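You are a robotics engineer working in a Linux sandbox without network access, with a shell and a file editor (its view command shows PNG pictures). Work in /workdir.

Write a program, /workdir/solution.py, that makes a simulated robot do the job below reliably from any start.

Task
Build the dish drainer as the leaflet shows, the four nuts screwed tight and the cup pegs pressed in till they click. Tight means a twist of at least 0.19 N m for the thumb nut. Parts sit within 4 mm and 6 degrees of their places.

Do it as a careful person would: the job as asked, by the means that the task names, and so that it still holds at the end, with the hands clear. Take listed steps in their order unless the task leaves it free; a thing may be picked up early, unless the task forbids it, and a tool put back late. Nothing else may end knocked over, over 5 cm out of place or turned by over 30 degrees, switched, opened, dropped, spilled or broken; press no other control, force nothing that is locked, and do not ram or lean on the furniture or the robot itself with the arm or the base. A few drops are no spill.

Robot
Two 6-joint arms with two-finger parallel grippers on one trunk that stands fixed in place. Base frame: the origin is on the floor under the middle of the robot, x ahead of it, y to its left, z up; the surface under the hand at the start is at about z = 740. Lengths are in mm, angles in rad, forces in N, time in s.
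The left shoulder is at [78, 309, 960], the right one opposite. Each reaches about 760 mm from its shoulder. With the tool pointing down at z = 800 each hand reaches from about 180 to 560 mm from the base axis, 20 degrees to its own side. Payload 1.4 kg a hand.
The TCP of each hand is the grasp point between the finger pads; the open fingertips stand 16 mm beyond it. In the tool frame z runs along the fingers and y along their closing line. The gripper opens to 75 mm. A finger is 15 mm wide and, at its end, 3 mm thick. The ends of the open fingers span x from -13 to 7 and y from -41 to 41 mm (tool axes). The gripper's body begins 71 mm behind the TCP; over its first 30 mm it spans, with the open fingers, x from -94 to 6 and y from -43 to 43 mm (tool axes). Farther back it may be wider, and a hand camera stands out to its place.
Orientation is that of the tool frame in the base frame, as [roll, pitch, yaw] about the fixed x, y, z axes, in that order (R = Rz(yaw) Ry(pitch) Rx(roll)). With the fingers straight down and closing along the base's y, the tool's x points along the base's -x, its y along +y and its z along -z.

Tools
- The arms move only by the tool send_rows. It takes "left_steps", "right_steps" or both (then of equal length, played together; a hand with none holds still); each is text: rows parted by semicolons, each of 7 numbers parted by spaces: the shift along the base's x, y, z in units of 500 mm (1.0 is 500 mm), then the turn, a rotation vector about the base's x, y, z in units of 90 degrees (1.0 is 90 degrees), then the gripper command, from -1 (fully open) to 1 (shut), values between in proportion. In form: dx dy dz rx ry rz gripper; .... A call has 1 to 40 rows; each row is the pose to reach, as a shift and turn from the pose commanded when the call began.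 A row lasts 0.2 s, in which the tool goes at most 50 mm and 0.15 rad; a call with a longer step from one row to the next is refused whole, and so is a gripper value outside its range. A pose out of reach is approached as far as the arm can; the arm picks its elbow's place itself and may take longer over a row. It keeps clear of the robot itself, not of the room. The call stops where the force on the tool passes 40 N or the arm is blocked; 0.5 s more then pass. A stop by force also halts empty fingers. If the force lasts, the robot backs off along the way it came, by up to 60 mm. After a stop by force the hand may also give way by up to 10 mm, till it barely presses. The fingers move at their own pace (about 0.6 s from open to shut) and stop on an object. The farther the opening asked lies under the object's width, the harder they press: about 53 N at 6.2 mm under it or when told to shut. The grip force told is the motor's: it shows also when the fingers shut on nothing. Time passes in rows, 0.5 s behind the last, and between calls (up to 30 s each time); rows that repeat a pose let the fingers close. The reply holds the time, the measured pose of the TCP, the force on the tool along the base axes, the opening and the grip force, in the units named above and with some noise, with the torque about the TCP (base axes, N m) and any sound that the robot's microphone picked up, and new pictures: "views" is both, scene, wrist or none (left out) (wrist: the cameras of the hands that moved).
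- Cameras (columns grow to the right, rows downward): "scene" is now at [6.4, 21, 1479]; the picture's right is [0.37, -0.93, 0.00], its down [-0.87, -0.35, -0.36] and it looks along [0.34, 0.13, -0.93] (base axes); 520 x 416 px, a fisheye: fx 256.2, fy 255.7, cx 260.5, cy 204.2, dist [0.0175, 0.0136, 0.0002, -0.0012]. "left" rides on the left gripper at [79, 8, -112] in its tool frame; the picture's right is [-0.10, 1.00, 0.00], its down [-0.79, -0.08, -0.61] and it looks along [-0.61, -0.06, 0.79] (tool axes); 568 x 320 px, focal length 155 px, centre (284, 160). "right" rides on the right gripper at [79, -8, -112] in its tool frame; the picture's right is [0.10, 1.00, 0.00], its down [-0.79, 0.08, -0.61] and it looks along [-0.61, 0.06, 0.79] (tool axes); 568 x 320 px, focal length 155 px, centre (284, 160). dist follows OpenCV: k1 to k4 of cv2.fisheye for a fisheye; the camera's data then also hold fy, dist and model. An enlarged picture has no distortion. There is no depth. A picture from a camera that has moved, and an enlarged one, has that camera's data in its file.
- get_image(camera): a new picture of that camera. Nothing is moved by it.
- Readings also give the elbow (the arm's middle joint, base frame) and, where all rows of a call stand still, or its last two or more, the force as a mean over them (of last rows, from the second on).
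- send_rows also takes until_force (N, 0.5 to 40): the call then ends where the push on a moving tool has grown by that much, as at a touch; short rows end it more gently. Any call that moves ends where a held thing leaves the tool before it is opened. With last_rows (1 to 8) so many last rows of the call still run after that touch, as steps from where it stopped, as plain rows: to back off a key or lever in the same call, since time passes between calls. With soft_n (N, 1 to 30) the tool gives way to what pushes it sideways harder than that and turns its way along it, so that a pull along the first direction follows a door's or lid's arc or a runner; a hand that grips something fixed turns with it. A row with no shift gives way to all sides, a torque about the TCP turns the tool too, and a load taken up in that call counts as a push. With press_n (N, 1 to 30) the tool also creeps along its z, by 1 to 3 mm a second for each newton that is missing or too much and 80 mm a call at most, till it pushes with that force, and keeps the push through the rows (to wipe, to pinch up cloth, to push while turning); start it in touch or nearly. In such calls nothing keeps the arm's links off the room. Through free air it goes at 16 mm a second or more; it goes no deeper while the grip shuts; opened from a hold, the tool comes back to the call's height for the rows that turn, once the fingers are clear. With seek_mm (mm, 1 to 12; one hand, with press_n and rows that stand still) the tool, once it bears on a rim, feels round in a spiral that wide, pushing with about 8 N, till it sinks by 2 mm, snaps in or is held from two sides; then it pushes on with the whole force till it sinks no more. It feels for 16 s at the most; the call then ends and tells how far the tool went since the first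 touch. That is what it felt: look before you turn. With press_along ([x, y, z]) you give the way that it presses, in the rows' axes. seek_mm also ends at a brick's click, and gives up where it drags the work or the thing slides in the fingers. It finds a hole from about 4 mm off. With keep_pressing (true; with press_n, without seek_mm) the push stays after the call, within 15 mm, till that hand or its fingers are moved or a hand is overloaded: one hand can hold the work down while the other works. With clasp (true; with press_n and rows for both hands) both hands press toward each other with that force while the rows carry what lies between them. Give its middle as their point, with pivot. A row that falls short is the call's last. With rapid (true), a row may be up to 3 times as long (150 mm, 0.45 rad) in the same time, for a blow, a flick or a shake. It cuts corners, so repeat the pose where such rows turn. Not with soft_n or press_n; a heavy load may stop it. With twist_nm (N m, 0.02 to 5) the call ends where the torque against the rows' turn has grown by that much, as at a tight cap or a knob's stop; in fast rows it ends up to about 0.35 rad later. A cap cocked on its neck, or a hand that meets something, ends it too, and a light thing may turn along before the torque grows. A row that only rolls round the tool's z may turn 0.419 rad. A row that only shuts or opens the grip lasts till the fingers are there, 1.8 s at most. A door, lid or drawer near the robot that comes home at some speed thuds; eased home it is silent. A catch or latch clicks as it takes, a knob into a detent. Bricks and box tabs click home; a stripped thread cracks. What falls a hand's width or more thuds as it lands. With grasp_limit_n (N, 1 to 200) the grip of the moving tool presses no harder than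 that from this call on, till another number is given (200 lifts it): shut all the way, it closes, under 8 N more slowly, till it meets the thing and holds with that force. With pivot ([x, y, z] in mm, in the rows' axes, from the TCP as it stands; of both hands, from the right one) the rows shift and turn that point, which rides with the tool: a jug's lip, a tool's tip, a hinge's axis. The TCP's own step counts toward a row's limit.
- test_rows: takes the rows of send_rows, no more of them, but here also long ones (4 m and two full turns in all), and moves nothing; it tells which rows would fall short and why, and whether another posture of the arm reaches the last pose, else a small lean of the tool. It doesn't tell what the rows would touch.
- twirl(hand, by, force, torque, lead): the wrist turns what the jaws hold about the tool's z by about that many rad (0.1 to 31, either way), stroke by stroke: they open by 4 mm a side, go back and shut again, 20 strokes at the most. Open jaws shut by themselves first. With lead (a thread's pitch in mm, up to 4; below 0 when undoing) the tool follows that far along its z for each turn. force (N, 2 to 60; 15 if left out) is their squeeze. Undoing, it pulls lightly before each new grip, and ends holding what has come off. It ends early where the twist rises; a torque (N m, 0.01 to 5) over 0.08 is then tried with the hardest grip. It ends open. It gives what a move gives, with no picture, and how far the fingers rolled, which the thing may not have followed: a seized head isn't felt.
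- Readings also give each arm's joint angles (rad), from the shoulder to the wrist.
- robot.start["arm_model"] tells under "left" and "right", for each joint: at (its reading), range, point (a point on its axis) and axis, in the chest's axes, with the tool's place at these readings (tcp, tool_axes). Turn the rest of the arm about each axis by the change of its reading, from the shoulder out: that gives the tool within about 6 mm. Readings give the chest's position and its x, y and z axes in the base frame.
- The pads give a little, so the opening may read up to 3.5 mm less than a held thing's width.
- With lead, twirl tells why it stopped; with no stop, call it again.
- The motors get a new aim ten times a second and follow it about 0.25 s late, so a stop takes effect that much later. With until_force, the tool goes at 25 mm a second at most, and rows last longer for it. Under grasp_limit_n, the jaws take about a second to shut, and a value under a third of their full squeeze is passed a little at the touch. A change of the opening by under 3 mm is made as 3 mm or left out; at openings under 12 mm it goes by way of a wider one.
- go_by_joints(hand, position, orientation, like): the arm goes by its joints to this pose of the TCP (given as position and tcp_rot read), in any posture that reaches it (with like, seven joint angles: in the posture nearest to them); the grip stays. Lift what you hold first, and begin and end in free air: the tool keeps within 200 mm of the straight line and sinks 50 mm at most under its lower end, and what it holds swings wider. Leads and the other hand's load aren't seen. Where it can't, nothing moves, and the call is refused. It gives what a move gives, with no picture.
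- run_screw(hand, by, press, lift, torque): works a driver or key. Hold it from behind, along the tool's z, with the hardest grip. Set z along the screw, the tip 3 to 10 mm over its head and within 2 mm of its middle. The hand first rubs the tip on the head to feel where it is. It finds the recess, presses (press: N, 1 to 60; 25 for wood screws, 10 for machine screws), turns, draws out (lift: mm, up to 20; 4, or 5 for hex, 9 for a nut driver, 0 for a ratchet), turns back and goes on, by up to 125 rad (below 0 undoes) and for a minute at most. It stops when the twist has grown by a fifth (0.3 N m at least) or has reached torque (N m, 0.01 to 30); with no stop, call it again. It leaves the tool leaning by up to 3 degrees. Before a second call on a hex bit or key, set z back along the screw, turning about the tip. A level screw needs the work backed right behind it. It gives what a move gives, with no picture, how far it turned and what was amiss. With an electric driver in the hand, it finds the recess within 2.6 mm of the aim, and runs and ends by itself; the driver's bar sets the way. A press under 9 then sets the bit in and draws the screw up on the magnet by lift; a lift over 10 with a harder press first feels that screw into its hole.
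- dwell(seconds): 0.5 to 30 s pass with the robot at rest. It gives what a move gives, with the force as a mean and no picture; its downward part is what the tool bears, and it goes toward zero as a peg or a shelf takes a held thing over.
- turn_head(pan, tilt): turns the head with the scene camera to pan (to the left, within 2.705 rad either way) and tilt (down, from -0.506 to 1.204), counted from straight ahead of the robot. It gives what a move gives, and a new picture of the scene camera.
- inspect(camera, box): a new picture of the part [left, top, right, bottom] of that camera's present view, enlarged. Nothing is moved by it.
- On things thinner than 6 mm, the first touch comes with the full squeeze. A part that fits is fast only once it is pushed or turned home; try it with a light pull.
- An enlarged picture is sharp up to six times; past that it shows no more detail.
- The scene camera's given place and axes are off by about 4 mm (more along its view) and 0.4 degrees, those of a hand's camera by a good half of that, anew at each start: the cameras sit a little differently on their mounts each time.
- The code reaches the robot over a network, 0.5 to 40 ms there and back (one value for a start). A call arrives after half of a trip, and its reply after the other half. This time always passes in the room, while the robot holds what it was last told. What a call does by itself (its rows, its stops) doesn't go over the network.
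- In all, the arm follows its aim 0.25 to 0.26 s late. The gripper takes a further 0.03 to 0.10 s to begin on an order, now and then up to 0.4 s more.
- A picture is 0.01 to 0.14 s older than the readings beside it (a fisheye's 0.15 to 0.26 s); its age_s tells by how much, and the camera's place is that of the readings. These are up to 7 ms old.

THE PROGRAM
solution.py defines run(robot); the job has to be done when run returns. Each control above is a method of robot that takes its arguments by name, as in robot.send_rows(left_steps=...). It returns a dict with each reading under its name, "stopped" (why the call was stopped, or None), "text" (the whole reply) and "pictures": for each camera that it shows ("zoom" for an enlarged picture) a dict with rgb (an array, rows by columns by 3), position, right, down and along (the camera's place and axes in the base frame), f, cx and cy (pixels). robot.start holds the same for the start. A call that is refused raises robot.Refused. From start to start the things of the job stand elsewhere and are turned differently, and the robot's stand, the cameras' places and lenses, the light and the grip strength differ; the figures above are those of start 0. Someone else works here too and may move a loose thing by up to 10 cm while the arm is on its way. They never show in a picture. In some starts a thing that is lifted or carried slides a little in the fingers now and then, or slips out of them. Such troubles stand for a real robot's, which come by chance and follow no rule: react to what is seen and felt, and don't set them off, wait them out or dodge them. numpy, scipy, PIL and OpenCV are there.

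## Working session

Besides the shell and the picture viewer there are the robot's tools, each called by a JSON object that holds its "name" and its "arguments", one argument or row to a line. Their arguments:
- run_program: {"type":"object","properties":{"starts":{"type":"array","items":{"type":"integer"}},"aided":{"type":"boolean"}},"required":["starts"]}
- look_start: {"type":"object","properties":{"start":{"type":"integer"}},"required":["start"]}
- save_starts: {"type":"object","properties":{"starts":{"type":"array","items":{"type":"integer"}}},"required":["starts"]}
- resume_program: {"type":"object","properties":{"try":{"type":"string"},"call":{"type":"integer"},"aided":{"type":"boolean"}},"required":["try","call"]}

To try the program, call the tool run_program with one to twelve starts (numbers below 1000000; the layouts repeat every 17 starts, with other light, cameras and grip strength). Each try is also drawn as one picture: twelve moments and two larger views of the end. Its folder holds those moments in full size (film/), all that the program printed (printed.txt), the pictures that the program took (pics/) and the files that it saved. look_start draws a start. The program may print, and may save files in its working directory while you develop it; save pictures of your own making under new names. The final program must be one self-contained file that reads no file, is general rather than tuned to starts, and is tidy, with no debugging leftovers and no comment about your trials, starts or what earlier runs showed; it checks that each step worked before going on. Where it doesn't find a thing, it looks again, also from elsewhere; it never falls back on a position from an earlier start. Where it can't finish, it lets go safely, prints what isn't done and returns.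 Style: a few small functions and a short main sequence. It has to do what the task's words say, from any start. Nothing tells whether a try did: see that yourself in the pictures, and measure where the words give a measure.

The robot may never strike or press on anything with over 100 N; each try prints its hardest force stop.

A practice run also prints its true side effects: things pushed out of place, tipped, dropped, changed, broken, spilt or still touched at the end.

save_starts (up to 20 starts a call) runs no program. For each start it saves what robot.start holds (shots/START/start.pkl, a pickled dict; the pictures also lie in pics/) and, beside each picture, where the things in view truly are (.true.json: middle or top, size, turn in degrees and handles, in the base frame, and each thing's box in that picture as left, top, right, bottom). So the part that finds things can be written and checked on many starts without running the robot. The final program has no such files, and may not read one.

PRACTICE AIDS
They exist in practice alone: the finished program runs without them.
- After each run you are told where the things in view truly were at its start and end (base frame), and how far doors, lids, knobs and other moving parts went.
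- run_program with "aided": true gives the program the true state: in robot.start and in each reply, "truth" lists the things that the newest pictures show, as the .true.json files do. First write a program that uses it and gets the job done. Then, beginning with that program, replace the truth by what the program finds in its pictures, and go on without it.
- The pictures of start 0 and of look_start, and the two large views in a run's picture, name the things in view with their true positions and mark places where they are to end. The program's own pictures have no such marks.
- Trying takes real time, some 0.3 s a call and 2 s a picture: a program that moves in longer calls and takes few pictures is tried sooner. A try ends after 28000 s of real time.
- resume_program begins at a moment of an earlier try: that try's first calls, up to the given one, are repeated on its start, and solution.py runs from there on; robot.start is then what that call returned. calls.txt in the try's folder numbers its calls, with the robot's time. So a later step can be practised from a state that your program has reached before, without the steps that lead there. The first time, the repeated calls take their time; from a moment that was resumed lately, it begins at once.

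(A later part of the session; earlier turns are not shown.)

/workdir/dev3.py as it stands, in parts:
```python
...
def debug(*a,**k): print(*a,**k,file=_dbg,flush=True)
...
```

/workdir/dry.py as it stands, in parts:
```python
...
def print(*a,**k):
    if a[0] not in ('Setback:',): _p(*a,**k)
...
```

```bash
cd /workdir && cat src/f_plan.py src/g_world.py
```

```text
# ---------------------------------------------------------------- planning

Grip = collections.namedtuple("Grip", "height opening width headings turns offsets give lift entry rim seated")
EVERY_WAY, BOTH_WAYS = np.arange(0, 360, 15), (0, 180)
LEAN = [(0, a, 0) for a in (10, -10, 18, -18, 26, -26)]
TWIST = [(0, 0, a) for a in (15, -15, 30, -30)]
# Where the pads take each part and how far it lines itself up between them; the heights that clear its seats;
# how much too high it rests on the rim of its place, and under which height it must be inside.
GRIPS = {"rail": Grip(11, 36, 24, (0,), BOTH_WAYS, (0, 25, -25, 50, -50), [], 15, 37, None, 6),
         "nut": Grip(9.5, 38, 25, (0,), EVERY_WAY, (0,), [], 15, 11, 5.3, 2.6),
         "tall hoop": Grip(116, 26, 12, (90,), BOTH_WAYS, (0,), LEAN, 36, 27, 20, 10),
         "low hoop": Grip(82, 26, 12, (90,), BOTH_WAYS, (0,), LEAN, 36, 27, 20, 10),
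         "peg": Grip(85, 34, 16, (0,), EVERY_WAY, (0,), [], 22, 21, 14.5, 9.5),
         "pot": Grip(68, 75, 56, (0,), EVERY_WAY, (0,), [], 15, 16, 9.2, 4.6),
         "divider": Grip(85, 40, 22, (0, 90), BOTH_WAYS, (0,), TWIST, 15, 84, 76, 10),
         "rim": Grip(17.5, 20, 4, (0,), BOTH_WAYS, (0, 15, -15, 30, -30), [], 25, 25, None, None)}
TILTS = np.radians([-20, -10, 0, 10, 20, 28, 35, 42, 48, 53, 58, 63])
Transfer = collections.namedtuple("Transfer", "cost hand part take hold")


@functools.lru_cache(None)
def skin(kind):
    """Points all over a shape's surface."""
    points = []
    for solid in SHAPES[kind]:
        low, high = solid.corners.min(0), solid.corners.max(0)
        grid = corners(*[np.linspace(a + 0.1, b - 0.1, int((b - a) / 9) + 2) for a, b in zip(low, high)])
        depth = (grid @ solid.planes[:, :3].T + solid.planes[:, 3]).max(1)
        points += [grid[(depth < 0) & (depth > -5)]] + [np.linspace(a, b, int(norm(b - a) / 8) + 2) for a, b in solid.ends]
    points = np.vstack(points)
    return points[np.unique(np.round(points / 4), axis=0, return_index=True)[1]]


def hand_skin(opening):
    return np.vstack([skin("finger+") + (0, opening / 2, 0), skin("finger-") - (0, opening / 2, 0), skin("palm")])


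def grasp(point, heading, tilt):
    """The tool's pose that has a point between the pads."""
    return tool_pose(point, heading, tilt) @ frame(-PAD)


def map_pixels(points):
    return (MAP_CORNER - points[:, :2])[:, ::-1] / CELL


def hull_mask(points):
    mask = np.zeros(MAP_SIZE, np.uint8)
    fill(mask, map_pixels(points), 1)
    return mask > 0


class Room:
    """The heights of all that stands around, widened by a tight and by a roomy margin."""

    def __init__(self, world, without=()):
        heights = world.clutter.copy()
        solids = [apply(body.pose, solid.corners) for body in world.standing(without) for solid in body.solids if solid.bulk]
        for points in sorted(solids, key=lambda points: points[:, 2].max()):
            fill(heights, map_pixels(points), float(points[:, 2].max()))
        self.heights = np.maximum(heights, world.clutter)
        self.tight, self.roomy = [cv2.dilate(self.heights, cv2.getStructuringElement(cv2.MORPH_ELLIPSE, (k, k))) for k in (3, 13)]

    def clearance(self, poses, points, roomy=False):
        """How high the lowest of some points, which ride on the poses, stays above things."""
        p = points @ np.swapaxes(poses[..., :3, :3], -1, -2) + poses[..., None, :3, 3]
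        return (p[..., 2] - (self.roomy if roomy else self.tight)[cells_of(p)]).min(-1)

    def cost(self, hand, poses, opening, lift):
        """How awkward it is for a hand to come down by the lift to each pose; infinite if it cannot."""
        cost = np.maximum(strain(hand.joints_to(poses)), strain(hand.joints_to(raised(poses, lift))))
        fine, points = np.isfinite(cost), hand_skin(opening)
        tight, roomy = self.clearance(poses[fine], points), self.clearance(poses[fine], points[points[:, 2] < -15], True)
        cost[fine] += np.where(tight < -0.5, np.inf, np.clip(1 - roomy / 10, 0, 1.5))
        return cost


def tilt_cost(tilt):
    return (np.maximum(abs(tilt), -1.5 * tilt) / 0.6) ** 2


def turns_of(kind):
    return np.array([frame(rotation=rz(a)) for a in np.radians(GRIPS[kind].turns)])


def plan_transfer(room, hands, part, goal, room_there=None):
    """The easiest way for one hand to take a part and set it at a goal: the tool's pose there and on the part."""
    grip, best = GRIPS[part.kind], Transfer(np.inf, None, part, None, None)
    ways = list(itertools.product(np.radians(grip.headings), TILTS, grip.offsets))
    holds = np.array([grasp((x, 0, grip.height), heading, tilt) for heading, tilt, x in ways])
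    variants = turns_of(part.kind) @ holds[:, None]
    gives = np.radians([(0, 0, 0)] + grip.give)
    takes = part.pose @ np.array([turned(np.eye(4), v, grip.height * UP) for v in gives]) @ variants[:, :, None]
    way_cost = np.array([tilt_cost(tilt) + (x / 45) ** 2 for _, tilt, x in ways])
    entry = grip.entry if goal[2, 3] > TABLE_Z + 1 else 15
    for hand in hands:
        take = (room.cost(hand, takes, grip.opening, grip.lift) + (norm(gives) / 0.3) ** 2).reshape(len(ways), -1)
        cost = way_cost + take.min(1) + (room_there or room).cost(hand, goal @ variants, grip.width + 6, entry).min(1)
        i = cost.argmin()
        if cost[i] < best.cost:
            best = Transfer(cost[i], hand, part, takes[i].reshape(-1, 4, 4)[take[i].argmin()], holds[i])
    return best


def plan_rest(world, part, goal=None, avoid=None):
    """A free place on the table to set a part down: out of a mask's way, or on the way to a goal."""
    room, here = Room(world, [part]), part.pose
    taken = (room.heights > TABLE_Z) | ~world.table | (avoid if avoid is not None else False)
    space = distance_to(taken)[::10, ::10].ravel()
    spots = MAP[::10, ::10].reshape(-1, 3)
    reach = [norm((spots - shoulder(hand))[:, :2]) for hand in SIDE]
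    mine = reach[int(here[1, 3] < 0)]
    other = mine if goal is None else reach[int(goal[1, 3] < 0)]
    rank = (np.maximum(mine - 430, 0) + np.maximum(other - 430, 0)) / 40 + np.maximum(60 - space, 0) / 20 + norm(spots - part.place) / 400
    rank[(space < min(GRIPS[part.kind].width, 30) + 5) | (norm(spots - part.place) < 30)] = np.inf
    best = (np.inf, None, None)
    for _ in range(14):
        i = rank.argmin()
        if np.isinf(rank[i]):
            break
        for yaw in {yaw_of(here), yaw_of(here if goal is None or part.kind in ROUND else goal)}:
            spot = on_table(*spots[i, :2], yaw)
            if room.clearance(spot, skin(part.kind), True) < -1:
                continue
            first = plan_transfer(room, world.hands, part, spot)
            cost = first.cost + rank[i] / 2
            if goal is not None and cost < best[0]:
                cost += plan_transfer(room, world.hands, Body(part.kind, spot), goal).cost
            best = min(best, (cost, first, spot), key=lambda option: option[0])
        rank[norm(spots - spots[i]) < 45] = np.inf
    return best


def plan_shift(world, jobs, worth):
    """Where to slide the base so that jobs (hands, point on the base, weight) come within easy reach.
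    Returns the shift and the small things that lie in its way."""
    base, small = world.base, [b for b in world.standing() if b.parent is None and b.kind in ("nut", "pot", "divider")]
    shifts = corners(np.arange(-220, 31, 10), np.arange(-200, 201, 10), [0])
    cost = np.where(norm(shifts) > 0, worth + norm(shifts) / 150, 0)
    for hands, point, weight in jobs:
        reach = np.min([norm((apply(base.pose, point) + shifts - shoulder(hand))[:, :2]) for hand in hands], 0)
        cost += weight * (np.maximum(reach - 450, 0) / 50) ** 2
    edge = skin("base")[skin("base")[:, 2] == RIM_TOP] * (1.03, 1.04, 1)
    edge = apply(base.pose, edge[::2])
    path = shifts[:, None] * np.linspace(0, 1, 12)[:, None]
    fixed = Room(world, [base] + small).heights > TABLE_Z
    rails = np.any([hull_mask(extent([b])) for b in world.standing([base]) if b.kind == "rail"] + [fixed & False], 0)
    outside = (distance_to(world.table) > 35) | (MAP[..., 0] < 215)
    for mask, where in ((fixed, path), (distance_to(rails) < 14, path[:, [0, -1]]), (outside, path[:, [0, -1]])):
        touching = mask[cells_of(edge + where[:, :, None])].sum(-1)
        cost[(touching > touching[:, :1]).any(1)] = np.inf
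    in_way = {}
    for thing in small:
        beside = np.maximum(abs(apply(inv(base.pose), thing.place - path)[..., :2]) - (150, 110), 0)
        in_way[thing] = (norm(beside).min(1) < norm(skin(thing.kind)[:, :2]).max() + 12) & (norm(shifts) > 0)
        cost += 1.5 * in_way[thing]
    i = cost.argmin()
    return shifts[i], [thing for thing in small if in_way[thing][i]]


def plan_strokes(room, hands, nut):
    """The hand, its tilt and the range of headings for turning a nut clockwise."""
    headings, best = np.radians(np.arange(360, -360, -6)), (np.inf, None, 0, 0, 0)
    for hand, tilt in itertools.product(hands, TILTS[TILTS > -0.1]):
        poses = np.array([grasp(nut + GRIPS["nut"].height * UP, heading, tilt) for heading in headings[:60]])
        cost = np.tile(room.cost(hand, poses, 34, 25), 2)
        for steps in range(6, 27, 2):
            worst = np.lib.stride_tricks.sliding_window_view(cost, steps + 1).max(1)
            i = worst.argmin()
            if worst[i] + tilt_cost(tilt) + 30 / steps < best[0]:
                best = (worst[i] + tilt_cost(tilt) + 30 / steps, hand, tilt, headings[i], headings[i + steps])
    return best


def exits(room, hand, T, points):
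    """Postures with room around them that lie in a straight, rising line from a pose; and the length of each line."""
    inward, found = unit((shoulder(hand.name) - T[:3, 3]) * (1, 1, 0)), []
    for height, back in [(0, 0), *itertools.product((20, 45, 75, 110, 150, 200), (0, 0.4, 1))]:
        poses = np.array([shifted(T, u * (UP + back * inward)) for u in np.linspace(0, height, height // 8 + 1)])
        postures, clear = hand.joints_to(poses), room.clearance(poses, points)
        if (not height or np.isfinite(strain(postures[1:], 0.02)).all()) and clear.min() >= min(clear[0], 2) \
                and room.clearance(poses[-1], points, True) > 12:
            found.append((postures[-1], height * (1 + back) / 2))
    return found


def plan_route(room, hand, goal, opening):
    """Joint postures that lead the hand, and what it holds, from above where it is to above a goal."""
    points = hand_skin(opening)
    if hand.held:
        points = np.vstack([points, apply(inv(hand.pose) @ hand.held.pose, skin(hand.held.kind))])
    starts, ends = exits(room, hand, hand.pose, points), exits(room, hand, goal, points)
    draws = np.random.default_rng(0).uniform((220, -150, 830, -2.6, -0.1), (520, 480, 1100, 2.6, 0.6), (300, 5))
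    poses = np.array([tool_pose(draw[:3] * (1, SIDE[hand.name], 1), *draw[3:]) for draw in draws])
    poses = poses[np.isfinite(strain(hand.joints_to(poses)))]
    stops = np.array([q for q, _ in ends + starts] + list(hand.joints_to(poses[room.clearance(poses, points, True) > 20])))
    length = norm((stops[:, None] - stops) * (400, 350, 300, 200, 200, 130)) + 40
    to_go = (length[:, :len(ends)] + [extra for _, extra in ends]).min(1, initial=np.inf)
    to_go[:len(ends)] = [extra for _, extra in ends]
    queue, reached = sorted((extra + to_go[i], extra, [i]) for i, (_, extra) in enumerate(starts, len(ends))), set()
    for _ in range(6000):
        if not queue or not ends:
            break
        _, so_far, path = heapq.heappop(queue)
        if path[-1] in reached:
            continue
        if len(path) > 1:
            leg = np.linspace(*stops[path[-2:]], int(length[path[-2], path[-1]] / 16))[1:-1]
            if any(room.clearance(hand.true_pose(q), points, True) < 12 for q in [*leg[2::4], *leg]):
                continue
        if path[-1] < len(ends):
            return stops[path]
        reached.add(path[-1])
        for i, step in enumerate(length[path[-1]]):
            if i not in reached:
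                heapq.heappush(queue, (so_far + step + to_go[i], so_far + step, path + [i]))
    raise Trouble(f"the {hand.name} hand finds no free way to {goal[:3, 3].round()}")


# ---------------------------------------------------------------- what the robot knows of the table

CERTAIN = {"nut": 0.62, "rail": 0.52}


class World:
    def __init__(self, robot):
        self.robot, self.hands = robot, [Hand(robot, name) for name in SIDE]
        kinds = ["base", "hoop holder", "peg holder", "rail", "rail", "divider", "pot"] + ["nut"] * 4
        self.kit = [Body(kind, on_table(0, 0)) for kind in kinds]
        self.base, hoops, pegs = self.kit[:3]
        self.kit += [Body("tall hoop" if i > 2 else "low hoop", frame((42 * (i - 2.5), 0, 5)), hoops) for i in range(6)]
        self.kit += [Body("peg", frame((55 * i, 0, 5)), pegs) for i in (-1, 0, 1)]
        self.trunk, self.lost, self.untight = Body("trunk", np.eye(4)), set(self.kit[:len(kinds)]), []
        self.clutter, self.table = np.full(MAP_SIZE, TABLE_Z, np.float32), np.zeros(MAP_SIZE, bool)

    def standing(self, without=()):
        gone = [*without, *self.lost, *[hand.tool for hand in self.hands]]
        return [body for body in self.kit if not any(body.rides_on(other) for other in gone)] + [self.trunk]

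    def missing(self):
        return [body for body in self.kit if body in self.lost]

    def scene(self):
        return self.standing() + [body for hand in self.hands for body in hand.bodies + [hand.held] if body]

    def family(self, body):
        return [other for other in self.kit if other.rides_on(body)]


def travel(world, hand, goal, opening=None):
    """Takes a hand to a pose, with the other one out of the way."""
    for other in world.hands:
        if other is not hand:
            park(world, other)
    move(world, hand, goal, opening)


def move(world, hand, goal, opening=None):
    stops = plan_route(Room(world), hand, goal, max(hand.opening, opening or 0))
    if norm(hand.true_pose(stops[0])[:3, 3] - hand.pose[:3, 3]) > 5:
        hand.go(hand.true_pose(stops[0]), 25)
    if opening is not None:
        hand.grip = 1 - 2 * opening / FULL_OPENING
    hand.swing(stops[1:])
    hand.go(goal, 20)


def park(world, hand):
    s = SIDE[hand.name]
    aside = tool_pose(shoulder(hand.name) + (50, s * 240, 60), 1.35 * s, 0.2)
    if norm(hand.pose[:3, 3] - aside[:3, 3]) > 30:
        move(world, hand, aside)


def search(world, top, bodies, anywhere=True):
    """Looks for some things in a view from above. Those that it does not show are lost."""
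    for body in bodies:
        world.lost.add(body)
        quality = find(top, body, world.family(body), world.scene(), anywhere)
        debug("find" if anywhere else "check", body.kind, round(quality, 2), body.place)  # DEV
        if quality > CERTAIN.get(body.kind, 0.35):
            world.lost.remove(body)


def survey(world):
    """Finds all that stands on the table with the head's camera."""
    for hand in world.hands:
        park(world, hand)
    world.robot.turn_head(pan=0.0, tilt=1.0)
    boxes = [[left, top, left + 110, top + 110] for top in (100, 200) for left in (55, 155, 255, 355)]
    pictures = [world.robot.inspect(camera="scene", box=box)["pictures"]["zoom"] for box in boxes]
    top = top_view([View(picture, Body("camera", camera_pose(picture))) for picture in pictures])
    in_view = distance_to(covered(top, [world.trunk])) > 12
    search(world, top, [b for b in world.standing()[:-1] if b.parent is None and in_view[cells_of(b.place)]], False)
    search(world, top, world.missing())
    things = world.standing()[:-1]
    if not things:
        raise Trouble("nothing of the kit is to be seen")
    world.table = world.table | hull_mask(extent(things))
    world.clutter = clutter_heights(top, world.scene(), MAP[world.table][:, 0].min())
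    snap([top], things, world, "survey")  # DEV


def search_by_hand(world):
    """Looks for the lost things with the hands' cameras, first where the robot hides the table from its head."""
    for x, y in itertools.product((210, 400, 600), (-100, 100, -330, 330)):
        hand = world.hands[y < 0]
        if world.lost and not hand.held:
            for pose in viewpoints(world, hand, np.array([x, y, TABLE_Z]), 1, (150, 200)):
                travel(world, hand, pose)
                top = top_view([hand.view()])
                search(world, top, world.missing())
                snap([top], world.standing()[:-1], world, "hand")  # DEV


def calibrate_camera(world, hand):
    """Finds how the camera sits on the gripper, by the fingertips."""
    hand.set_opening(60)
    view, slack = hand.view(), [loose(hand.camera, 2, 2, 2, 0.003, 0.003, 0.003)]
    fit([view], hand.fingers, slack, world.scene(), (4, 3, 2), 2)
    tips = [apply(finger.pose, (0, 0, z)) for finger in hand.fingers for z in (16, -20)]
    share, _ = fit([enlarge(world.robot, hand.name, view, tips)], hand.fingers, slack, world.scene(), (5, 3, 2))
    debug("camera", gap(slack[0][1], hand.camera.local) * K, list(share.values()))  # DEV


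def viewpoints(world, hand, target, count, heights):
    """Poses, as unlike each other as may be, from which the hand's camera has a good view of a point."""
    rng, room = np.random.default_rng(0), Room(world)
    draws = rng.uniform((-280, -250, heights[0], -np.pi, -0.25), (60, 250, heights[1], np.pi, 0.45), (1500, 5))
    poses = np.array([tool_pose(target + draw[:3], *draw[3:]) for draw in draws])
    seen = (np.linalg.inv(poses @ hand.camera.local) @ np.r_[target, 1])[:, :3]
    postures = hand.joints_to(poses)
    off_axis = np.arccos(unit(seen) @ unit(np.array([0, -0.3, 1])))
    cost = strain(postures) + off_axis + norm(seen) / 500
    good = np.argsort(cost)[:250]
    good = good[np.isfinite(cost[good]) & (off_axis[good] < 0.5) & (room.clearance(poses[good], hand_skin(60), True) > 30)]
    chosen = list(good[:1])
    while 0 < len(chosen) < count:
        unlike = norm((postures[good, None] - postures[chosen]) * (2, 1, 1, 1.5, 1.5, 1)).min(1)
        chosen.append(good[(unlike - cost[good]).argmax()])
    return sorted(poses[chosen], key=lambda T: hand.joints_to(T)[5])


def calibrate_arm(world, hand):
    """Finds the errors of an arm's joints from views of the base."""
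    base, hand.sightings = world.base, []
    for pose in viewpoints(world, hand, base.place, 7, (160, 220)):
        travel(world, hand, pose)
        view, slack, scene = hand.view(), [loose(hand.wrist, 2 * UNKNOWN_ARM)], world.scene()
        before = hand.pose  # DEV
        best_nudge(view, [base], hand.wrist, lattice(0, 0, 0, (0.12, 17), (0.12, 17), (0.09, 5)), scene, blur=2, spacing=6)
        fit([view], [base], slack, scene, (6, 4, 3))
        halves = [apply(base.pose, corners(x, (-110, 110), (0, 40))) for x in ((-150, 0), (0, 150))]
        views = [v for v in (enlarge(world.robot, hand.name, view, half) for half in halves) if v]
        share, information = fit(views or [view], [base], slack, scene, (4, 3, 2))
        debug(hand.name, "share %.2f" % share[base], hand.pose[:3, 3] - before[:3, 3], rotvec(hand.pose @ inv(before)) * 1e3)  # DEV
        if share[base] > 0.6:
            hand.learn(information * 0.1)
    debug("zero", hand.zero * 1e3, hand.shift)  # DEV
    if len(hand.sightings) < 4:
        raise Trouble(f"the {hand.name} hand does not see the base where it should be")
```

```bash
cd /workdir && cat src/h_skills.py src/i_main.py; cat mk.sh dev3.py dbg.sh
```

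```text
# ---------------------------------------------------------------- handling the parts

SNUG = (0.3, 0.3, 0.3, 1e-3, 1e-3, 1e-3)


def look(world, hand, traced, slack, spots, steps=()):
    """Fits some bodies to a new picture of the hand's camera and to enlargements of some spots (body, points)."""
    view, scene = hand.view(), world.scene()
    slack = [loose(hand.wrist, 1.5 * PLAY)] + slack
    for body, nudges in steps:
        best_nudge(view, [b for b in traced if b.rides_on(body)], body, nudges, scene, spacing=3)
    fit([view], traced, slack, scene, (4, 3, 2), 3)
    views = [view] + [v for v in (enlarge(world.robot, hand.name, view, apply(b.pose, p)) for b, p in spots) if v]
    share, _ = fit(views, traced, slack, scene, (5, 3, 2))
    hand.keep_play()
    debug("  look", {b.kind: round(float(s), 2) for b, s in share.items()}, *[f"{b.kind}:{gap(T, b.local) * K}" for b, T, _ in slack])  # DEV
    snap(views, traced, world, traced[0].kind)  # DEV
    return share


def around(body):
    return body, skin(body.kind)


def root_of(body):
    return body if body.parent is None else root_of(body.parent)


def landmarks(world, body):
    """The thing on the table that a body rides on, and the large parts built onto that."""
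    root = root_of(body)
    return [b for b in world.family(root) if b is root or b.kind in ("rail", "pot")]


def look_at(world, hand, part, search_mm, search_rad=0.06):
    """Finds exactly where a standing part is."""
    root, *others = landmarks(world, part)
    own = [part] if part.solids and part is not root else []
    others = [b for b in others if b is not part]
    slack = [sliding(root, 4, 0.05)] + [loose(b, 0.7, 0.7, 0.5, 0.01, 0.01, 0.01) for b in own] + [loose(b, SNUG) for b in others]
    count = search_mm // 2 * 2 + 1
    steps = lattice((search_mm, count), (search_mm, count), 0, 0, 0, 0 if root.kind in ROUND else (search_rad, int(search_rad * 40) * 2 + 1))
    share = look(world, hand, own + [root] + others, slack, [around((own + [root])[0])], [(root, steps)])
    if min(share[b] for b in own + [root]) < 0.4:
        raise Trouble(f"the {part.kind} is not where it was")


def come_down(hand, pose):
    """Brings the open fingers down to a pose, or as near as they get without bearing on anything."""
    idle = hand.force[2]
    hand.settle(pose, within=0.6)
    if hand.force[2] - idle > 5:
        debug("  touch", hand.force, hand.pose[2, 3] - pose[2, 3])  # DEV
        hand.settle(raised(pose, hand.pose[2, 3] - pose[2, 3] + 3.5), within=0.6)


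def approach(world, hand, part, pose):
    """Finds a part, and brings the open fingers round it: to a pose that moves with it."""
    grip, on_part = GRIPS[part.kind], inv(part.pose) @ pose
    travel(world, hand, raised(pose, grip.lift + 10), grip.opening)
    for height, search_mm in ((18, 16), (0, 4)):
        look_at(world, hand, part, search_mm)
        come_down(hand, raised(part.pose @ on_part, height))
    debug("  there", part.kind, hand.force, gap(part.pose @ on_part, hand.pose) * K)  # DEV


def close(hand, newtons):
    hand.set_opening(0, grasp_limit_n=newtons)
    hand.send([hand.aim] * (4 if newtons < 10 else 2))


def take(world, plan):
    """Grips a part and lifts it clear of its seat."""
    hand, part, grip = plan.hand, plan.part, GRIPS[plan.part.kind]
    approach(world, hand, part, plan.take)
    close(hand, 8)
    hand.pinch.local, hand.snapped = frame(PAD), False
    hand.held, part.parent, part.local = part, hand.pinch, inv(plan.hold @ frame(PAD))
    if not grip.give:
        hand.set_opening(0, grasp_limit_n=200)
    hand.go(raised(hand.pose, grip.lift), 10)
    hand.set_opening(0, grasp_limit_n=200)
    debug("  lifted", part.kind, hand.opening, hand.force)  # DEV
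    if hand.opening > grip.width + 3:
        raise Trouble(f"the {part.kind} sits askew in the {hand.name} hand")


def foot_of(part):
    return skin(part.kind)[skin(part.kind)[:, 2] < 25]


def sight(world, hand, parent, wide):
    """Finds how the held part sits in the fingers, and where the thing is that it goes into."""
    part = hand.held
    neighbours = landmarks(world, parent) if parent else []
    edge_on = "hoop" in part.kind
    slack = [(hand.pinch, frame(PAD), [1.5, 0.3, 1.5, 0.008, 0.001 if edge_on else 0.04, 0.008])]
    slack += [sliding(parent, 1.5, 0.01)] if parent else []
    slack += [loose(b, SNUG) for b in neighbours[1:]]
    steps = [(hand.pinch, lattice((6, 9), 0, (4, 5), 0, 0 if edge_on else (0.12, 9), 0))] + [(b, lattice((14, 15), (14, 15), 0, 0, 0, (0.03, 5))) for b in neighbours[:1]]
    spots = [around(part)] if part.kind in ("rail", "nut") else [(part, np.vstack([foot_of(part), foot_of(part) - 20 * UP]))]
    share = look(world, hand, [part] + neighbours, slack, spots, steps * wide)
    if share[part] < 0.3 or (parent and share[parent] < 0.4):
        raise Trouble(f"the {part.kind} or its place is not to be seen")


def shaken(T, about, row, size):
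    """A pose on a rosette round T, of that size in mm."""
    way = size * np.sin(1.257 * row) * np.array([np.cos(0.27 * row), np.sin(0.27 * row), 0])
    return shifted(turned(T, UP * 0.005 * size * np.sin(1.7 * row), about), way)


def line_up(world, hand, goal, parent):
    """Aims the held part at a pose on a parent, going by what the camera sees of both.
    A fading shake frees the joints each time, so that the mean of what they leave can be taken out."""
    part, left = hand.held, []
    for i in range(6):
        sight(world, hand, parent, i == 0)
        target = parent.pose @ goal if parent else goal
        miss = norm(apply(target, foot_of(part)) - apply(part.pose, foot_of(part))).max()
        debug("  miss", gap(target, part.pose) * K)  # DEV
        left += [gap(hand.aim, hand.read)] * (i > 0)
        aim = hand.reading_at(target @ inv(part.pose) @ hand.pose)
        hand.slide(nudged(aim, -np.mean(left, 0)) if left else aim, 8, hold=0)
        if not parent or (i > 1 and miss < 3):
            return
        hand.send([shaken(hand.aim, part.place, row + 6 * i, 3 - 0.3 * row) for row in range(11)])


def lower(hand, floor, shake):
    """Lowers the part till it rests, shaking it where it enters or sticks."""
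    part, level, rows = hand.held, hand.aim, itertools.count()
    top, idle, depth, stuck = part.place[2], hand.force[2], 0, 0
    while stuck < (6 if shake else 2):
        before = part.place[2]
        entering = shake and depth < 9
        end = top - before + (4 if entering or stuck else np.clip(before - floor, 4, 6))
        path = np.linspace(end - 4.5 if stuck else depth, end, 13 if entering or (shake and stuck) else 3)[1:]
        sizes = shake * (len(path) > 2) * np.minimum(np.arange(len(path))[::-1] / 2, 1)
        hand.send([shaken(raised(level, -z), part.place, next(rows), size) for z, size in zip(path, sizes)])
        depth, stuck = end, stuck + 1 if before - part.place[2] < 1.2 or hand.force[2] - idle > 6 else 0
        debug("  lower %.1f" % (part.place[2] - floor), stuck, "%.1f" % hand.force[2], end=";")  # DEV
        if stuck and part.place[2] - floor < (7 if part.kind == "peg" else 3.5):
            break
    debug()  # DEV


def correct_depth(hand, error):
    """A picture tells the way to the held part better than its distance. A touch has shown its height to be out by so much."""
    part = hand.held
    ray = part.place - hand.camera.place
    pose = shifted(part.pose, -error * ray / ray[2])
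    hand.pinch.local = frame(PAD)
    part.put(pose, hand.pinch)


def release(world, hand, pose, parent):
    part = hand.held
    hand.send([raised(hand.aim, max(hand.read[2, 3] - hand.aim[2, 3] - 2, 0))])
    hand.held, part.parent, part.local = None, parent, pose
    world.untight += [part] * (part.kind == "nut" and parent is not None)
    hand.set_opening(hand.opening + 8)
    hand.go(raised(hand.pose, 22), 10)


def insert(world, hand, goal, parent):
    """Lowers the held part into its place. Where it comes to rest on the rim instead, that tells how to aim better.
    A nut is first set on the tip of its stud on purpose, since seat and tip lie too close together to tell apart."""
    part, grip = hand.held, GRIPS[hand.held.kind]
    floor = (parent.pose @ goal)[2, 3]
    for aside, farther in [(6, 0)] * (part.kind == "nut") + [(0, mm) for mm in (0, 0, 0, 2.5, -2.5, 5, -5)]:
        ahead = unit((part.place - hand.camera.place) * (1, 1, 0)) @ parent.pose[:3, :3]
        line_up(world, hand, shifted(goal, grip.entry * UP + farther * ahead + aside * np.cross(UP, ahead)), parent)
        lower(hand, *((floor + grip.rim, 0) if aside else (floor, 3)))
        sight(world, hand, parent, True)
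        debug("  seated", aside, farther, gap(parent.pose @ goal, part.pose) * K)  # DEV
        *across, height = part.place - (parent.pose @ goal)[:3, 3]
        if not aside and height < grip.seated and norm(across) < 6:
            return
        if grip.rim and abs(height - grip.rim) < 8:
            correct_depth(hand, height - grip.rim)
        hand.go(raised(hand.pose, floor + grip.entry + 4 - part.place[2]), 6)
    raise Trouble(f"the {part.kind} does not go into its place")


def give(world, hand, goal, parent):
    """Sets the held part into its place on a parent, or onto the table."""
    part, grip = hand.held, GRIPS[hand.held.kind]
    entry = grip.entry if parent else 12
    variants = goal @ turns_of(part.kind)
    poses = (parent.pose if parent else np.eye(4)) @ variants @ inv(part.pose) @ hand.pose
    cost = Room(world).cost(hand, poses, grip.width + 6, entry)
    goal = variants[cost.argmin()]
    travel(world, hand, raised(poses[cost.argmin()], entry + 3))
    if parent:
        insert(world, hand, goal, parent)
    else:
        line_up(world, hand, raised(goal, entry), None)
        lower(hand, goal[2, 3], 0)
    if part.kind == "peg" and parent:
        press(hand)
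    release(world, hand, goal, parent)
    look_at(world, hand, part, 4)


def carry(world, plan, goal, parent):
    plan.hand.errand = goal, parent
    take(world, plan)
    give(world, plan.hand, goal, parent)


def back_off(world, hand):
    """After a setback: notes what has slipped, lets go of what is not being carried, and lifts the hand."""
    part = hand.held
    if part and hand.opening < THINNEST:
        hand.held = None
        part.put(part.pose)
        world.lost.add(part)
    hand.send([hand.read])
    if not hand.held and hand.grip > 0.9:
        hand.set_opening(hand.opening + 8)
    for height in (40, 25, 10):
        if hand.pose[2, 3] < TABLE_Z + 150 and np.isfinite(strain(hand.joints_to(raised(hand.pose, height)), 0.02)):
            return hand.go(raised(hand.pose, height), 8)


def press(hand):
    """Pushes the held peg down, harder and harder, till it clicks."""
    for newtons in range(8, 33, 3):
        if not hand.snapped:
            hand.push(-newtons * UP)
            debug("  press", newtons, "%.1f" % (hand.held.place[2] - TABLE_Z - FLOOR), hand.force, hand.snapped)  # DEV
    hand.push(-2 * UP)
    if not hand.snapped:
        raise Trouble("a peg does not click")


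def screw(world, nut):
    """Turns a nut down its stud, stroke by stroke. Once it is snug, a slow stroke has to meet the full twist."""
    base, seat = world.base, frame((*nut.local[:2, 3], FLOOR + RAIL_HEIGHT))
    turn, snug, stops = 0.0, False, 0
    cost, hand, tilt, first, last = plan_strokes(Room(world, [nut]), world.hands, (base.pose @ seat)[:3, 3])
    debug("strokes", cost, np.degrees([tilt, first, last]))  # DEV
    if np.isinf(cost):
        raise Trouble("there is no room to turn a nut")

    def at(heading):
        return grasp(nut.place + GRIPS["nut"].height * UP, heading, tilt)

    def sweep(a, b, pace, **options):
        return hand.glide(lambda u: hand.reading_at(at(a + (b - a) * u)), pace, **options)["stopped"]

    approach(world, hand, nut, at(first))
    while turn < 60:
        close(hand, 200 if snug else 25)
        if abs(hand.opening - GRIPS["nut"].width) > 2.5:
            raise Trouble("the fingers have missed a nut")
        stopped = sweep(first, first - 0.35, 6, twist_nm=0.27) if snug else sweep(first, last, 24, twist_nm=0.2)
        now = first - wrap(first - yaw_of(hand.pose @ frame(rotation=DOWN)) - 1) - 1
        debug("  stroke", np.degrees(first - now).round(), (hand.reply[hand.name + "_torque"][2] * 100).__round__(), "!" * bool(stopped), end=";")  # DEV
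        hand.set_opening(35)
        turn += first - now
        left = max(nut.local[2, 3] - seat[2, 3] - (first - now) / (2 * np.pi), 0)
        nut.local = raised(seat, left)
        if snug:
            before = base.pose
            look_at(world, hand, nut, 8, 0.3)
            debug("  turns %.2f" % (turn / 6.283), "base", gap(before, base.pose) * K)  # DEV
            stops = stops + 1 if stopped or gap(before, base.pose)[5] < -0.06 else 0
            if stops >= (1 if left < 0.7 else 3):
                return hand.go(raised(hand.pose, 22), 10)
        snug = bool(stopped) or (not snug and left == 0)
        sweep(now, first, 24)
    raise Trouble("a nut does not get tight")


def slide_base(world, jobs, worth):
    """Pulls the base by its rim to where the jobs are in easy reach, after clearing its way."""
    base = world.base
    shift, in_way = plan_shift(world, jobs, worth)
    debug("shift", shift, [b.kind for b in in_way])  # DEV
    if not shift.any():
        return
    path = distance_to(hull_mask(np.vstack([extent([base]), extent([base]) + shift]))) < 10
    for thing in in_way:
        cost, plan, spot = plan_rest(world, thing, avoid=path)
        if np.isinf(cost):
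            raise Trouble(f"the {thing.kind} cannot be moved out of the base's way")
        carry(world, plan, spot, None)
    way = shift @ base.pose[:3, :3]
    lead = way / (abs(way[:2]) / (148, 108)).max()
    handles = [Body("rim", frame((np.clip(lead[0], -125, 125), np.copysign(108, way[1]), 0)), base),
               Body("rim", frame((np.copysign(148, way[0]), np.clip(lead[1], -85, 85), 0), rz(np.pi / 2)), base)]
    plans = [plan_transfer(Room(world), world.hands, h, shifted(h.pose, shift), Room(world, [base])) for h in handles]
    plan = min(plans, key=lambda plan: plan.cost + norm(plan.part.local[:3, 3] - lead) / 25)
    debug("pull", [p.cost for p in plans], plan.part.local[:3, 3], lead)  # DEV
    if np.isinf(plan.cost):
        return
    hand = plan.hand
    approach(world, hand, plan.part, plan.take)
    close(hand, 8)
    close(hand, 200)
    start = hand.pose
    hand.go(shifted(start, shift), 8)
    hand.settle(shifted(start, shift), within=3, tries=2)
    debug("  pulled", hand.force, hand.opening, hand.pose[:3, 3] - start[:3, 3])  # DEV
    base.local = shifted(base.local, (hand.pose - start)[:3, 3] * (1, 1, 0))
    hand.send([hand.read])
    hand.set_opening(20)
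    hand.go(raised(hand.pose, 30), 10)
    look_at(world, hand, base, 16)
# ---------------------------------------------------------------- the leaflet's steps

STEPS = {"rail": [(0, y, FLOOR) for y in RAIL_Y],
         "nut": [(x, y, FLOOR + RAIL_HEIGHT + THREAD) for x in (-STUD_X, STUD_X) for y in RAIL_Y],
         "tall hoop": [(x, np.mean(RAIL_Y), FLOOR) for x in HOOP_X[:3]],
         "low hoop": [(x, np.mean(RAIL_Y), FLOOR) for x in HOOP_X[3:]],
         "peg": [(x, y, FLOOR) for x, y in SOCKETS],
         "pot": [(*RING, FLOOR)],
         "divider": [(*RING, FLOOR + 4)]}


def spare(world, kind):
    return [b for b in world.standing() if b.kind == kind and b.parent is not world.base]


def open_places(world, kind):
    built = [b.local[:3, 3] for b in world.kit if b.kind == kind and b.parent is world.base]
    return [place for place in STEPS[kind] if all(norm(place - other) > 12 for other in built)]


def jobs_left(world, now):
    jobs = []
    for kind in STEPS:
        sides = {"left" if b.place[1] > 0 else "right" for b in spare(world, kind)}
        hands = list(SIDE) if kind == "nut" or not sides else sides
        jobs += [(hands, place, 1 if kind == now else 0.5) for place in open_places(world, kind)]
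    return jobs


def choose_places(world, kind, parts):
    """The places to fill next: the farthest from the parts first, so that nothing is in the way later."""
    places, side = open_places(world, kind), shoulder("left" if parts[0].place[1] > 0 else "right")
    return places if kind == "nut" else [max(places, key=lambda place: norm(apply(world.base.pose, place) - side))]


def add_part(world, kind):
    """Builds in one part of a kind: the easiest one, by way of the table if need be."""
    base, parts = world.base, spare(world, kind)
    if not parts:
        raise Trouble(f"no {kind} is to be found")
    rooms = {part: Room(world, [part]) for part in parts}
    pairs = itertools.product(parts, map(frame, choose_places(world, kind, parts)))
    plan, goal = min(((plan_transfer(rooms[part], world.hands, part, base.pose @ goal), goal) for part, goal in pairs),
                     key=lambda option: option[0].cost)
    debug("plan", kind, plan.cost, plan.hand and plan.hand.name, plan.part.place, goal[:3, 3])  # DEV
    cost, first, spot = plan_rest(world, plan.part, base.pose @ goal) if plan.cost > 3 and not plan.part.parent else (np.inf, 0, 0)
    if cost < plan.cost:
        debug("relay", cost, spot[:3, 3])  # DEV
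        carry(world, first, spot, None)
    elif np.isfinite(plan.cost):
        carry(world, plan, goal, base)
    else:
        raise Trouble(f"no hand can bring a {kind} to its place")


def build(world):
    """Goes through the leaflet's steps from wherever the work stands."""
    for hand in world.hands:
        if hand.held:
            give(world, hand, *hand.errand)
    for kind in STEPS:
        if open_places(world, kind):
            checkpoint(world, kind)  # DEV
            slide_base(world, jobs_left(world, kind), 2)
        while open_places(world, kind) or (kind == "nut" and world.untight):
            checkpoint(world, f"{kind}{len(open_places(world, kind))}{'s' * len(world.untight)}")  # DEV
            if kind == "nut" and world.untight:
                screw(world, world.untight[0])
                world.untight.pop(0)
            else:
                add_part(world, kind)


def get_ready(world):
    """Frees the hands from where they are, takes stock of the table and makes sure of the arms."""
    for hand in world.hands:
        back_off(world, hand)
    survey(world)
    if world.base in world.lost:
        raise Trouble("the base is not to be seen")
    for hand in world.hands:
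        if len(hand.sightings) < 4:
            calibrate_camera(world, hand)
            calibrate_arm(world, hand)
    search_by_hand(world)


def attempt(*steps):
    """Runs some steps till one fails. Tells whether all worked."""
    try:
        for step in steps:
            step()
        return True
    except Trouble as trouble:
        print("Setback:", trouble)
        debug("SETBACK", trouble, [f.name for f in traceback.extract_tb(trouble.__traceback__)][1:], CALLS[0])  # DEV
        return False


def left_to_do(world):
    return [f"{kind} not built in" for kind in STEPS for _ in open_places(world, kind)] + ["nut not tight"] * len(world.untight)


def run(robot, world=None):
    world, setbacks = world or World(robot), collections.Counter()
    while max(setbacks.values(), default=0) < 3 and not attempt(lambda: get_ready(world), lambda: build(world)):
        setbacks[len(left_to_do(world))] += 1
    for hand in world.hands:
        attempt(lambda: back_off(world, hand), lambda: park(world, hand))
    print("Not done: " + ", ".join(left_to_do(world)) if left_to_do(world) else "The drainer is built.")
#!/bin/bash
# mk.sh [RUN CHECKPOINT] : dev build (src/*.py + dev3.py), optionally resuming from a pickled world
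( cat src/[a-z]_*.py; cat dev3.py; if [ -n "$1" ]; then echo "def resumed(robot):
    world=restore(robot,'$1','$2'); ${3:-_run(robot,world)}"; fi ) > solution.py
import pickle, sys, glob, traceback, time
np.set_printoptions(precision=1,suppress=True,linewidth=220)
K=np.array([1,1,1,1e3,1e3,1e3]); SHOTS=[]; LINES=[]; CALLS=[0]
TRUTH={}
def heard_text(r):
    return [l for l in r['text'].split('\n') if any(w in l.lower() for w in ('sound','click','thud','crack','heard'))]
class Count:
    def __init__(s,robot): s.r=robot; s.start=robot.start; s.Refused=robot.Refused
    def __getattr__(s,n):
        f=getattr(s.r,n)
        def g(**k):
            CALLS[0]+=1; r=f(**k)
            for t in r.get('truth') or []: TRUTH[t['name'],tuple(np.round(np.array(t['centre'][:2])/25))]=(CALLS[0],t)
            if r.get('stopped') and 'twist_nm' not in k: debug('STOPPED',r['stopped'])
            if n=='send_rows' and heard_text(r): debug('HEARD',heard_text(r))
            return r
        return g
_dbg=open('debug.txt','w')
def debug(*a,**k): print(*a,**k,file=_dbg,flush=True)
def snap(views,bodies,world,tag=''):
    sc=world.scene(); ims=[]
    for v in views:
        im=v.rgb.copy()
        for b in bodies:
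            for p in Edges(b,v,sc,4).pixels().round().astype(int):
                if v.holds(p,0): im[p[1],p[0]]=(255,0,255)
        ims.append(im)
    im=np.hstack(ims); cv2.putText(im,f'{len(SHOTS)} {tag}',(4,14),0,.5,(255,255,0),1)
    cv2.imwrite(f's{len(SHOTS):03d}.jpg',im[...,::-1],[1,95]); debug(f'   [s{len(SHOTS)} c{CALLS[0]}]'); SHOTS.append(tag)
for _c in (Body,Solid,Hand,World): setattr(sys.modules['__main__'],_c.__name__,_c); _c.__module__='__main__'
def checkpoint(world,name):
    r=world.robot; name=name.replace(' ','_')
    for o in world.hands+[world]: o.robot=None
    pickle.dump((world,CALLS[0]),open(name+'.pkl','wb')); debug('CHECKPOINT',name,CALLS[0])
    for o in world.hands+[world]: o.robot=r
def restore(robot,run,name):
    world,CALLS[0]=pickle.load(open(glob.glob(f'/workdir/runs/{run}*/{name}.pkl')[0],'rb'))
    for o in world.hands+[world]: o.robot=robot
    for b in world.kit+[world.trunk]+[b for h in world.hands for b in h.bodies]: b.solids=SHAPES.get(b.kind,[])
    return world
_run=run
def run(robot):
    t=time.time()
    try: (globals().get('resumed') or _run)(Count(robot))
    except Exception: debug(traceback.format_exc()); print(traceback.format_exc()[-400:])
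    print('real time',round(time.time()-t))
JLOG=[]; _send=Hand.send
def _logged(self,aims,**o):
    try: return _send(self,aims,**o)
    finally: JLOG.append((CALLS[0],self.name,sys._getframe(1).f_code.co_name,[f.name for f in traceback.extract_stack()][-8:],joints_for(self.name,self.aim),self.joints,self.force,np.array(self.reply[self.name+'_torque']),self.opening,self.held and self.held.kind))
Hand.send=_logged
import atexit
_run2=run
def run(robot):
    _run2(robot); pickle.dump(JLOG,open('jlog.pkl','wb'))
def verdict(robot):
    T={}
    def add(r):
        for t in r.get('truth') or []:
            if not any(n==t['name'] and norm(np.array(c)-t['centre'])<4 for n,c in T): T[t['name'],tuple(t['centre'])]=t
    add(robot.turn_head(pan=0.0,tilt=1.0))
    B=[t for t in T.values() if t['name']=='drainer base']
    if not B: return
    B=on_table(*B[0]['centre'][:2],np.radians(B[0]['yaw']))
    for l in range(100,400,45):
        for t in (170,215,260): add(robot.inspect(camera='scene',box=[l,t,l+50,t+50]))
    names={'drainer rail':('rail',10),'thumb nut':('nut',7-THREAD),'tall hoop':('tall hoop',61),'low hoop':('low hoop',43.5),'cup peg':('peg',50),'cutlery pot':('pot',40),'pot divider':('divider',50)}
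    out=[]; ok=0
    for (n,c),t in T.items():
        if n in names:
            k,h=names[n]; p=apply(inv(B),c); d=min((p-g-h*UP for g in np.array(STEPS[k])),key=norm)
            yaw=0 if k in ROUND else np.degrees(wrap(np.radians(t['yaw'])-yaw_of(B),np.pi))
            good=norm(d)<4 and t['tilt']<6 and abs(yaw)<6; ok+=good
            out.append(f"{k[:4]} {norm(d):.1f}/{t['tilt']}"+(f"/y{yaw:.0f}" if abs(yaw)>2 else '')+('' if good else f' BAD{c}'))
    debug('VERDICT',ok,'of 17:',', '.join(out))
_run3=run
def run(robot):
    _run3(robot)
    if 'truth' in robot.start: verdict(robot)
# dbg.sh RUN[_startS] [grep -v pattern] : compact debug log
python - "$@" <<'P'
import sys,glob,re
t=open(sorted(glob.glob(f'runs/{sys.argv[1]}')+glob.glob(f'runs/{sys.argv[1]}_*'))[0]+'/debug.txt').read()
t=re.sub(r'\n   \[(s\d+) c(\d+)\]',r' \1c\2',t); t=t.replace('-0. ','0 ').replace(' 0. ',' 0 ').replace('-0.]','0]'); t=re.sub(r'(?<=\S) +',' ',t).replace('[ ','[').replace(' ]',']').replace("'",'').replace('  lower ','').replace('  stroke ','')
t=re.sub(r'Traceback.*\n(?=  File.*\n.*\n(.*\n)?\S)','',t,flags=re.S)
L=[l for l in t.split('\n') if not (len(sys.argv)>2 and re.search(sys.argv[2],l))]
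print('\n'.join(L))
P
```

```bash
cd /workdir && ls runs | tail -14 && cat > t22.py <<'E'
import re,glob,sys,collections,numpy as np
S=collections.defaultdict(list)
for f in sorted(glob.glob(f'runs/{sys.argv[1]}*/debug.txt')):
    L=open(f).read().split('\n')
    for i,l in enumerate(L):
        if l.startswith('  look'):
            d=re.findall(r"'([a-z ]+)': ([\d.]+)",l); held='pinch' in l
            for j,(k,v) in enumerate(d):
                S[(d[0][0],'held' if held else 'stand','own' if j==0 else k)].append((float(v),f.split('/')[1][9:],L[i+1].strip()))
for k,v in sorted(S.items()):
    a=np.array([x[0] for x in v]); print(k,len(a),np.percentile(a,[0,5,25,50,90]).round(2),[x for x in sorted(v)[:3]] if k[2]=='own' else '')
E
python t22.py 041
```

```text
040_start13
040_start4
041_start0
041_start1
041_start13
041_start15
041_start2
041_start3
041_start4
041_start5
041_start6
041_start7
041_start8
041_start9
('base', 'stand', 'own') 45 [0.53 0.65 0.95 0.97 1.  ] [(0.53, '15', '[s57 c606]'), (0.62, '3', '[s23 c268]'), (0.65, '15', '[s55 c583]')]
('base', 'stand', 'rail') 12 [0.96 0.97 0.98 0.99 1.  ] 
('divider', 'held', 'base') 4 [0.61 0.63 0.71 0.76 0.79] 
('divider', 'held', 'own') 5 [0.88 0.9  0.96 0.96 0.99] [(0.88, '1', '[s209 c1758]'), (0.96, '1', '[s206 c1730]'), (0.96, '1', '[s208 c1738]')]
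('divider', 'held', 'pot') 4 [0.74 0.75 0.78 0.86 0.96] 
('divider', 'held', 'rail') 4 [0.9  0.9  0.92 0.94 0.95] 
('divider', 'stand', 'base') 1 [0.7 0.7 0.7 0.7 0.7] 
('divider', 'stand', 'own') 6 [0.92 0.92 0.94 0.99 1.  ] [(0.92, '1', '[s210 c1763]'), (0.92, '7', '[s2 c116]'), (0.98, '7', '[s1 c109]')]
('divider', 'stand', 'pot') 1 [0.72 0.72 0.72 0.72 0.72] 
('divider', 'stand', 'rail') 1 [0.91 0.91 0.91 0.91 0.91] 
('low hoop', 'held', 'base') 12 [0.87 0.89 0.92 0.94 0.95] 
('low hoop', 'held', 'own') 12 [0.71 0.74 0.82 0.84 0.88] [(0.71, '1', '[s136 c1300]'), (0.76, '1', '[s122 c1207]'), (0.81, '1', '[s121 c1196]')]
('low hoop', 'held', 'rail') 12 [0.94 0.94 0.95 0.97 0.98] 
('low hoop', 'stand', 'base') 3 [0.93 0.93 0.93 0.93 0.94] 
('low hoop', 'stand', 'hoop holder') 6 [0.87 0.88 0.89 0.9  0.92] 
('low hoop', 'stand', 'own') 9 [0.79 0.79 0.84 0.84 0.88] [(0.79, '1', '[s132 c1267]'), (0.8, '1', '[s125 c1220]'), (0.84, '1', '[s117 c1171]')]
('low hoop', 'stand', 'rail') 3 [0.97 0.97 0.98 0.98 0.98] 
('nut', 'held', 'base') 256 [0.35 0.48 0.8  0.9  0.99] 
('nut', 'held', 'own') 274 [0.44 0.65 0.75 0.84 0.93] [(0.44, '15', '[s41 c417]'), (0.44, '15', '[s48 c449]'), (0.45, '15', '[s44 c430]')]
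('nut', 'held', 'rail') 256 [0.58 0.85 0.93 0.96 1.  ] 
('nut', 'stand', 'base') 104 [0.1  0.17 0.45 0.86 0.99] 
('nut', 'stand', 'own') 222 [0.   0.63 0.77 0.81 0.89] [(0.0, '1', '[s5 c139]'), (0.0, '13', '[s18 c232]'), (0.18, '15', '[s58 c611]')]
('nut', 'stand', 'rail') 104 [0.67 0.76 0.9  0.97 1.  ] 
('peg', 'held', 'base') 12 [0.85 0.87 0.9  0.92 0.96] 
('peg', 'held', 'own') 12 [0.97 0.97 1.   1.   1.  ] [(0.97, '1', '[s143 c1348]'), (0.97, '1', '[s150 c1397]'), (0.99, '1', '[s157 c1448]')]
('peg', 'held', 'rail') 12 [0.81 0.84 0.88 0.88 0.97] 
('peg', 'stand', 'base') 3 [0.93 0.93 0.94 0.94 0.95] 
('peg', 'stand', 'own') 9 [0.93 0.94 0.98 0.98 1.  ] [(0.93, '1', '[s152 c1412]'), (0.95, '1', '[s153 c1419]'), (0.98, '1', '[s144 c1358]')]
('peg', 'stand', 'peg holder') 6 [0.97 0.97 0.98 0.99 1.  ] 
('peg', 'stand', 'rail') 3 [0.81 0.81 0.82 0.83 0.85] 
('pot', 'held', 'base') 41 [0.98 0.99 0.99 0.99 1.  ] 
('pot', 'held', 'own') 41 [0.56 0.59 0.71 0.77 0.92] [(0.56, '1', '[s190 c1627]'), (0.58, '1', '[s182 c1589]'), (0.59, '1', '[s178 c1567]')]
('pot', 'held', 'rail') 41 [0.94 0.94 0.95 0.96 0.98] 
('pot', 'stand', 'base') 1 [0.98 0.98 0.98 0.98 0.98] 
('pot', 'stand', 'own') 3 [0.92 0.93 0.95 0.98 0.98] [(0.92, '1', '[s160 c1473]'), (0.98, '1', '[s159 c1466]'), (0.98, '1', '[s203 c1708]')]
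('pot', 'stand', 'rail') 1 [0.98 0.98 0.98 0.98 0.98] 
('rail', 'held', 'base') 99 [0.63 0.82 0.88 0.93 0.99] 
('rail', 'held', 'own') 99 [0.35 0.66 0.94 0.99 1.  ] [(0.35, '15', '[s34 c357]'), (0.36, '15', '[s35 c361]'), (0.37, '15', '[s36 c365]')]
('rail', 'stand', 'base') 22 [0.74 0.85 0.88 0.93 0.98] 
('rail', 'stand', 'own') 66 [0.4  0.68 0.92 0.96 1.  ] [(0.4, '15', '[s38 c394]'), (0.41, '15', '[s31 c336]'), (0.52, '15', '[s16 c227]')]
('tall hoop', 'held', 'base') 29 [0.78 0.8  0.83 0.94 0.99] 
('tall hoop', 'held', 'own') 29 [0.59 0.61 0.66 0.73 0.86] [(0.59, '3', '[s108 c1234]'), (0.6, '3', '[s107 c1230]'), (0.62, '1', '[s105 c1082]')]
('tall hoop', 'held', 'rail') 29 [0.96 0.96 0.97 0.98 0.99] 
('tall hoop', 'stand', 'base') 5 [0.79 0.82 0.92 0.94 0.98] 
('tall hoop', 'stand', 'hoop holder') 12 [0.86 0.88 0.91 0.94 0.98] 
('tall hoop', 'stand', 'own') 21 [0.67 0.75 0.79 0.8  0.87] [(0.67, '3', '[s111 c1255]'), (0.75, '1', '[s93 c996]'), (0.77, '1', '[s94 c1000]')]
('tall hoop', 'stand', 'rail') 5 [0.97 0.97 0.97 0.99 0.99] 
```

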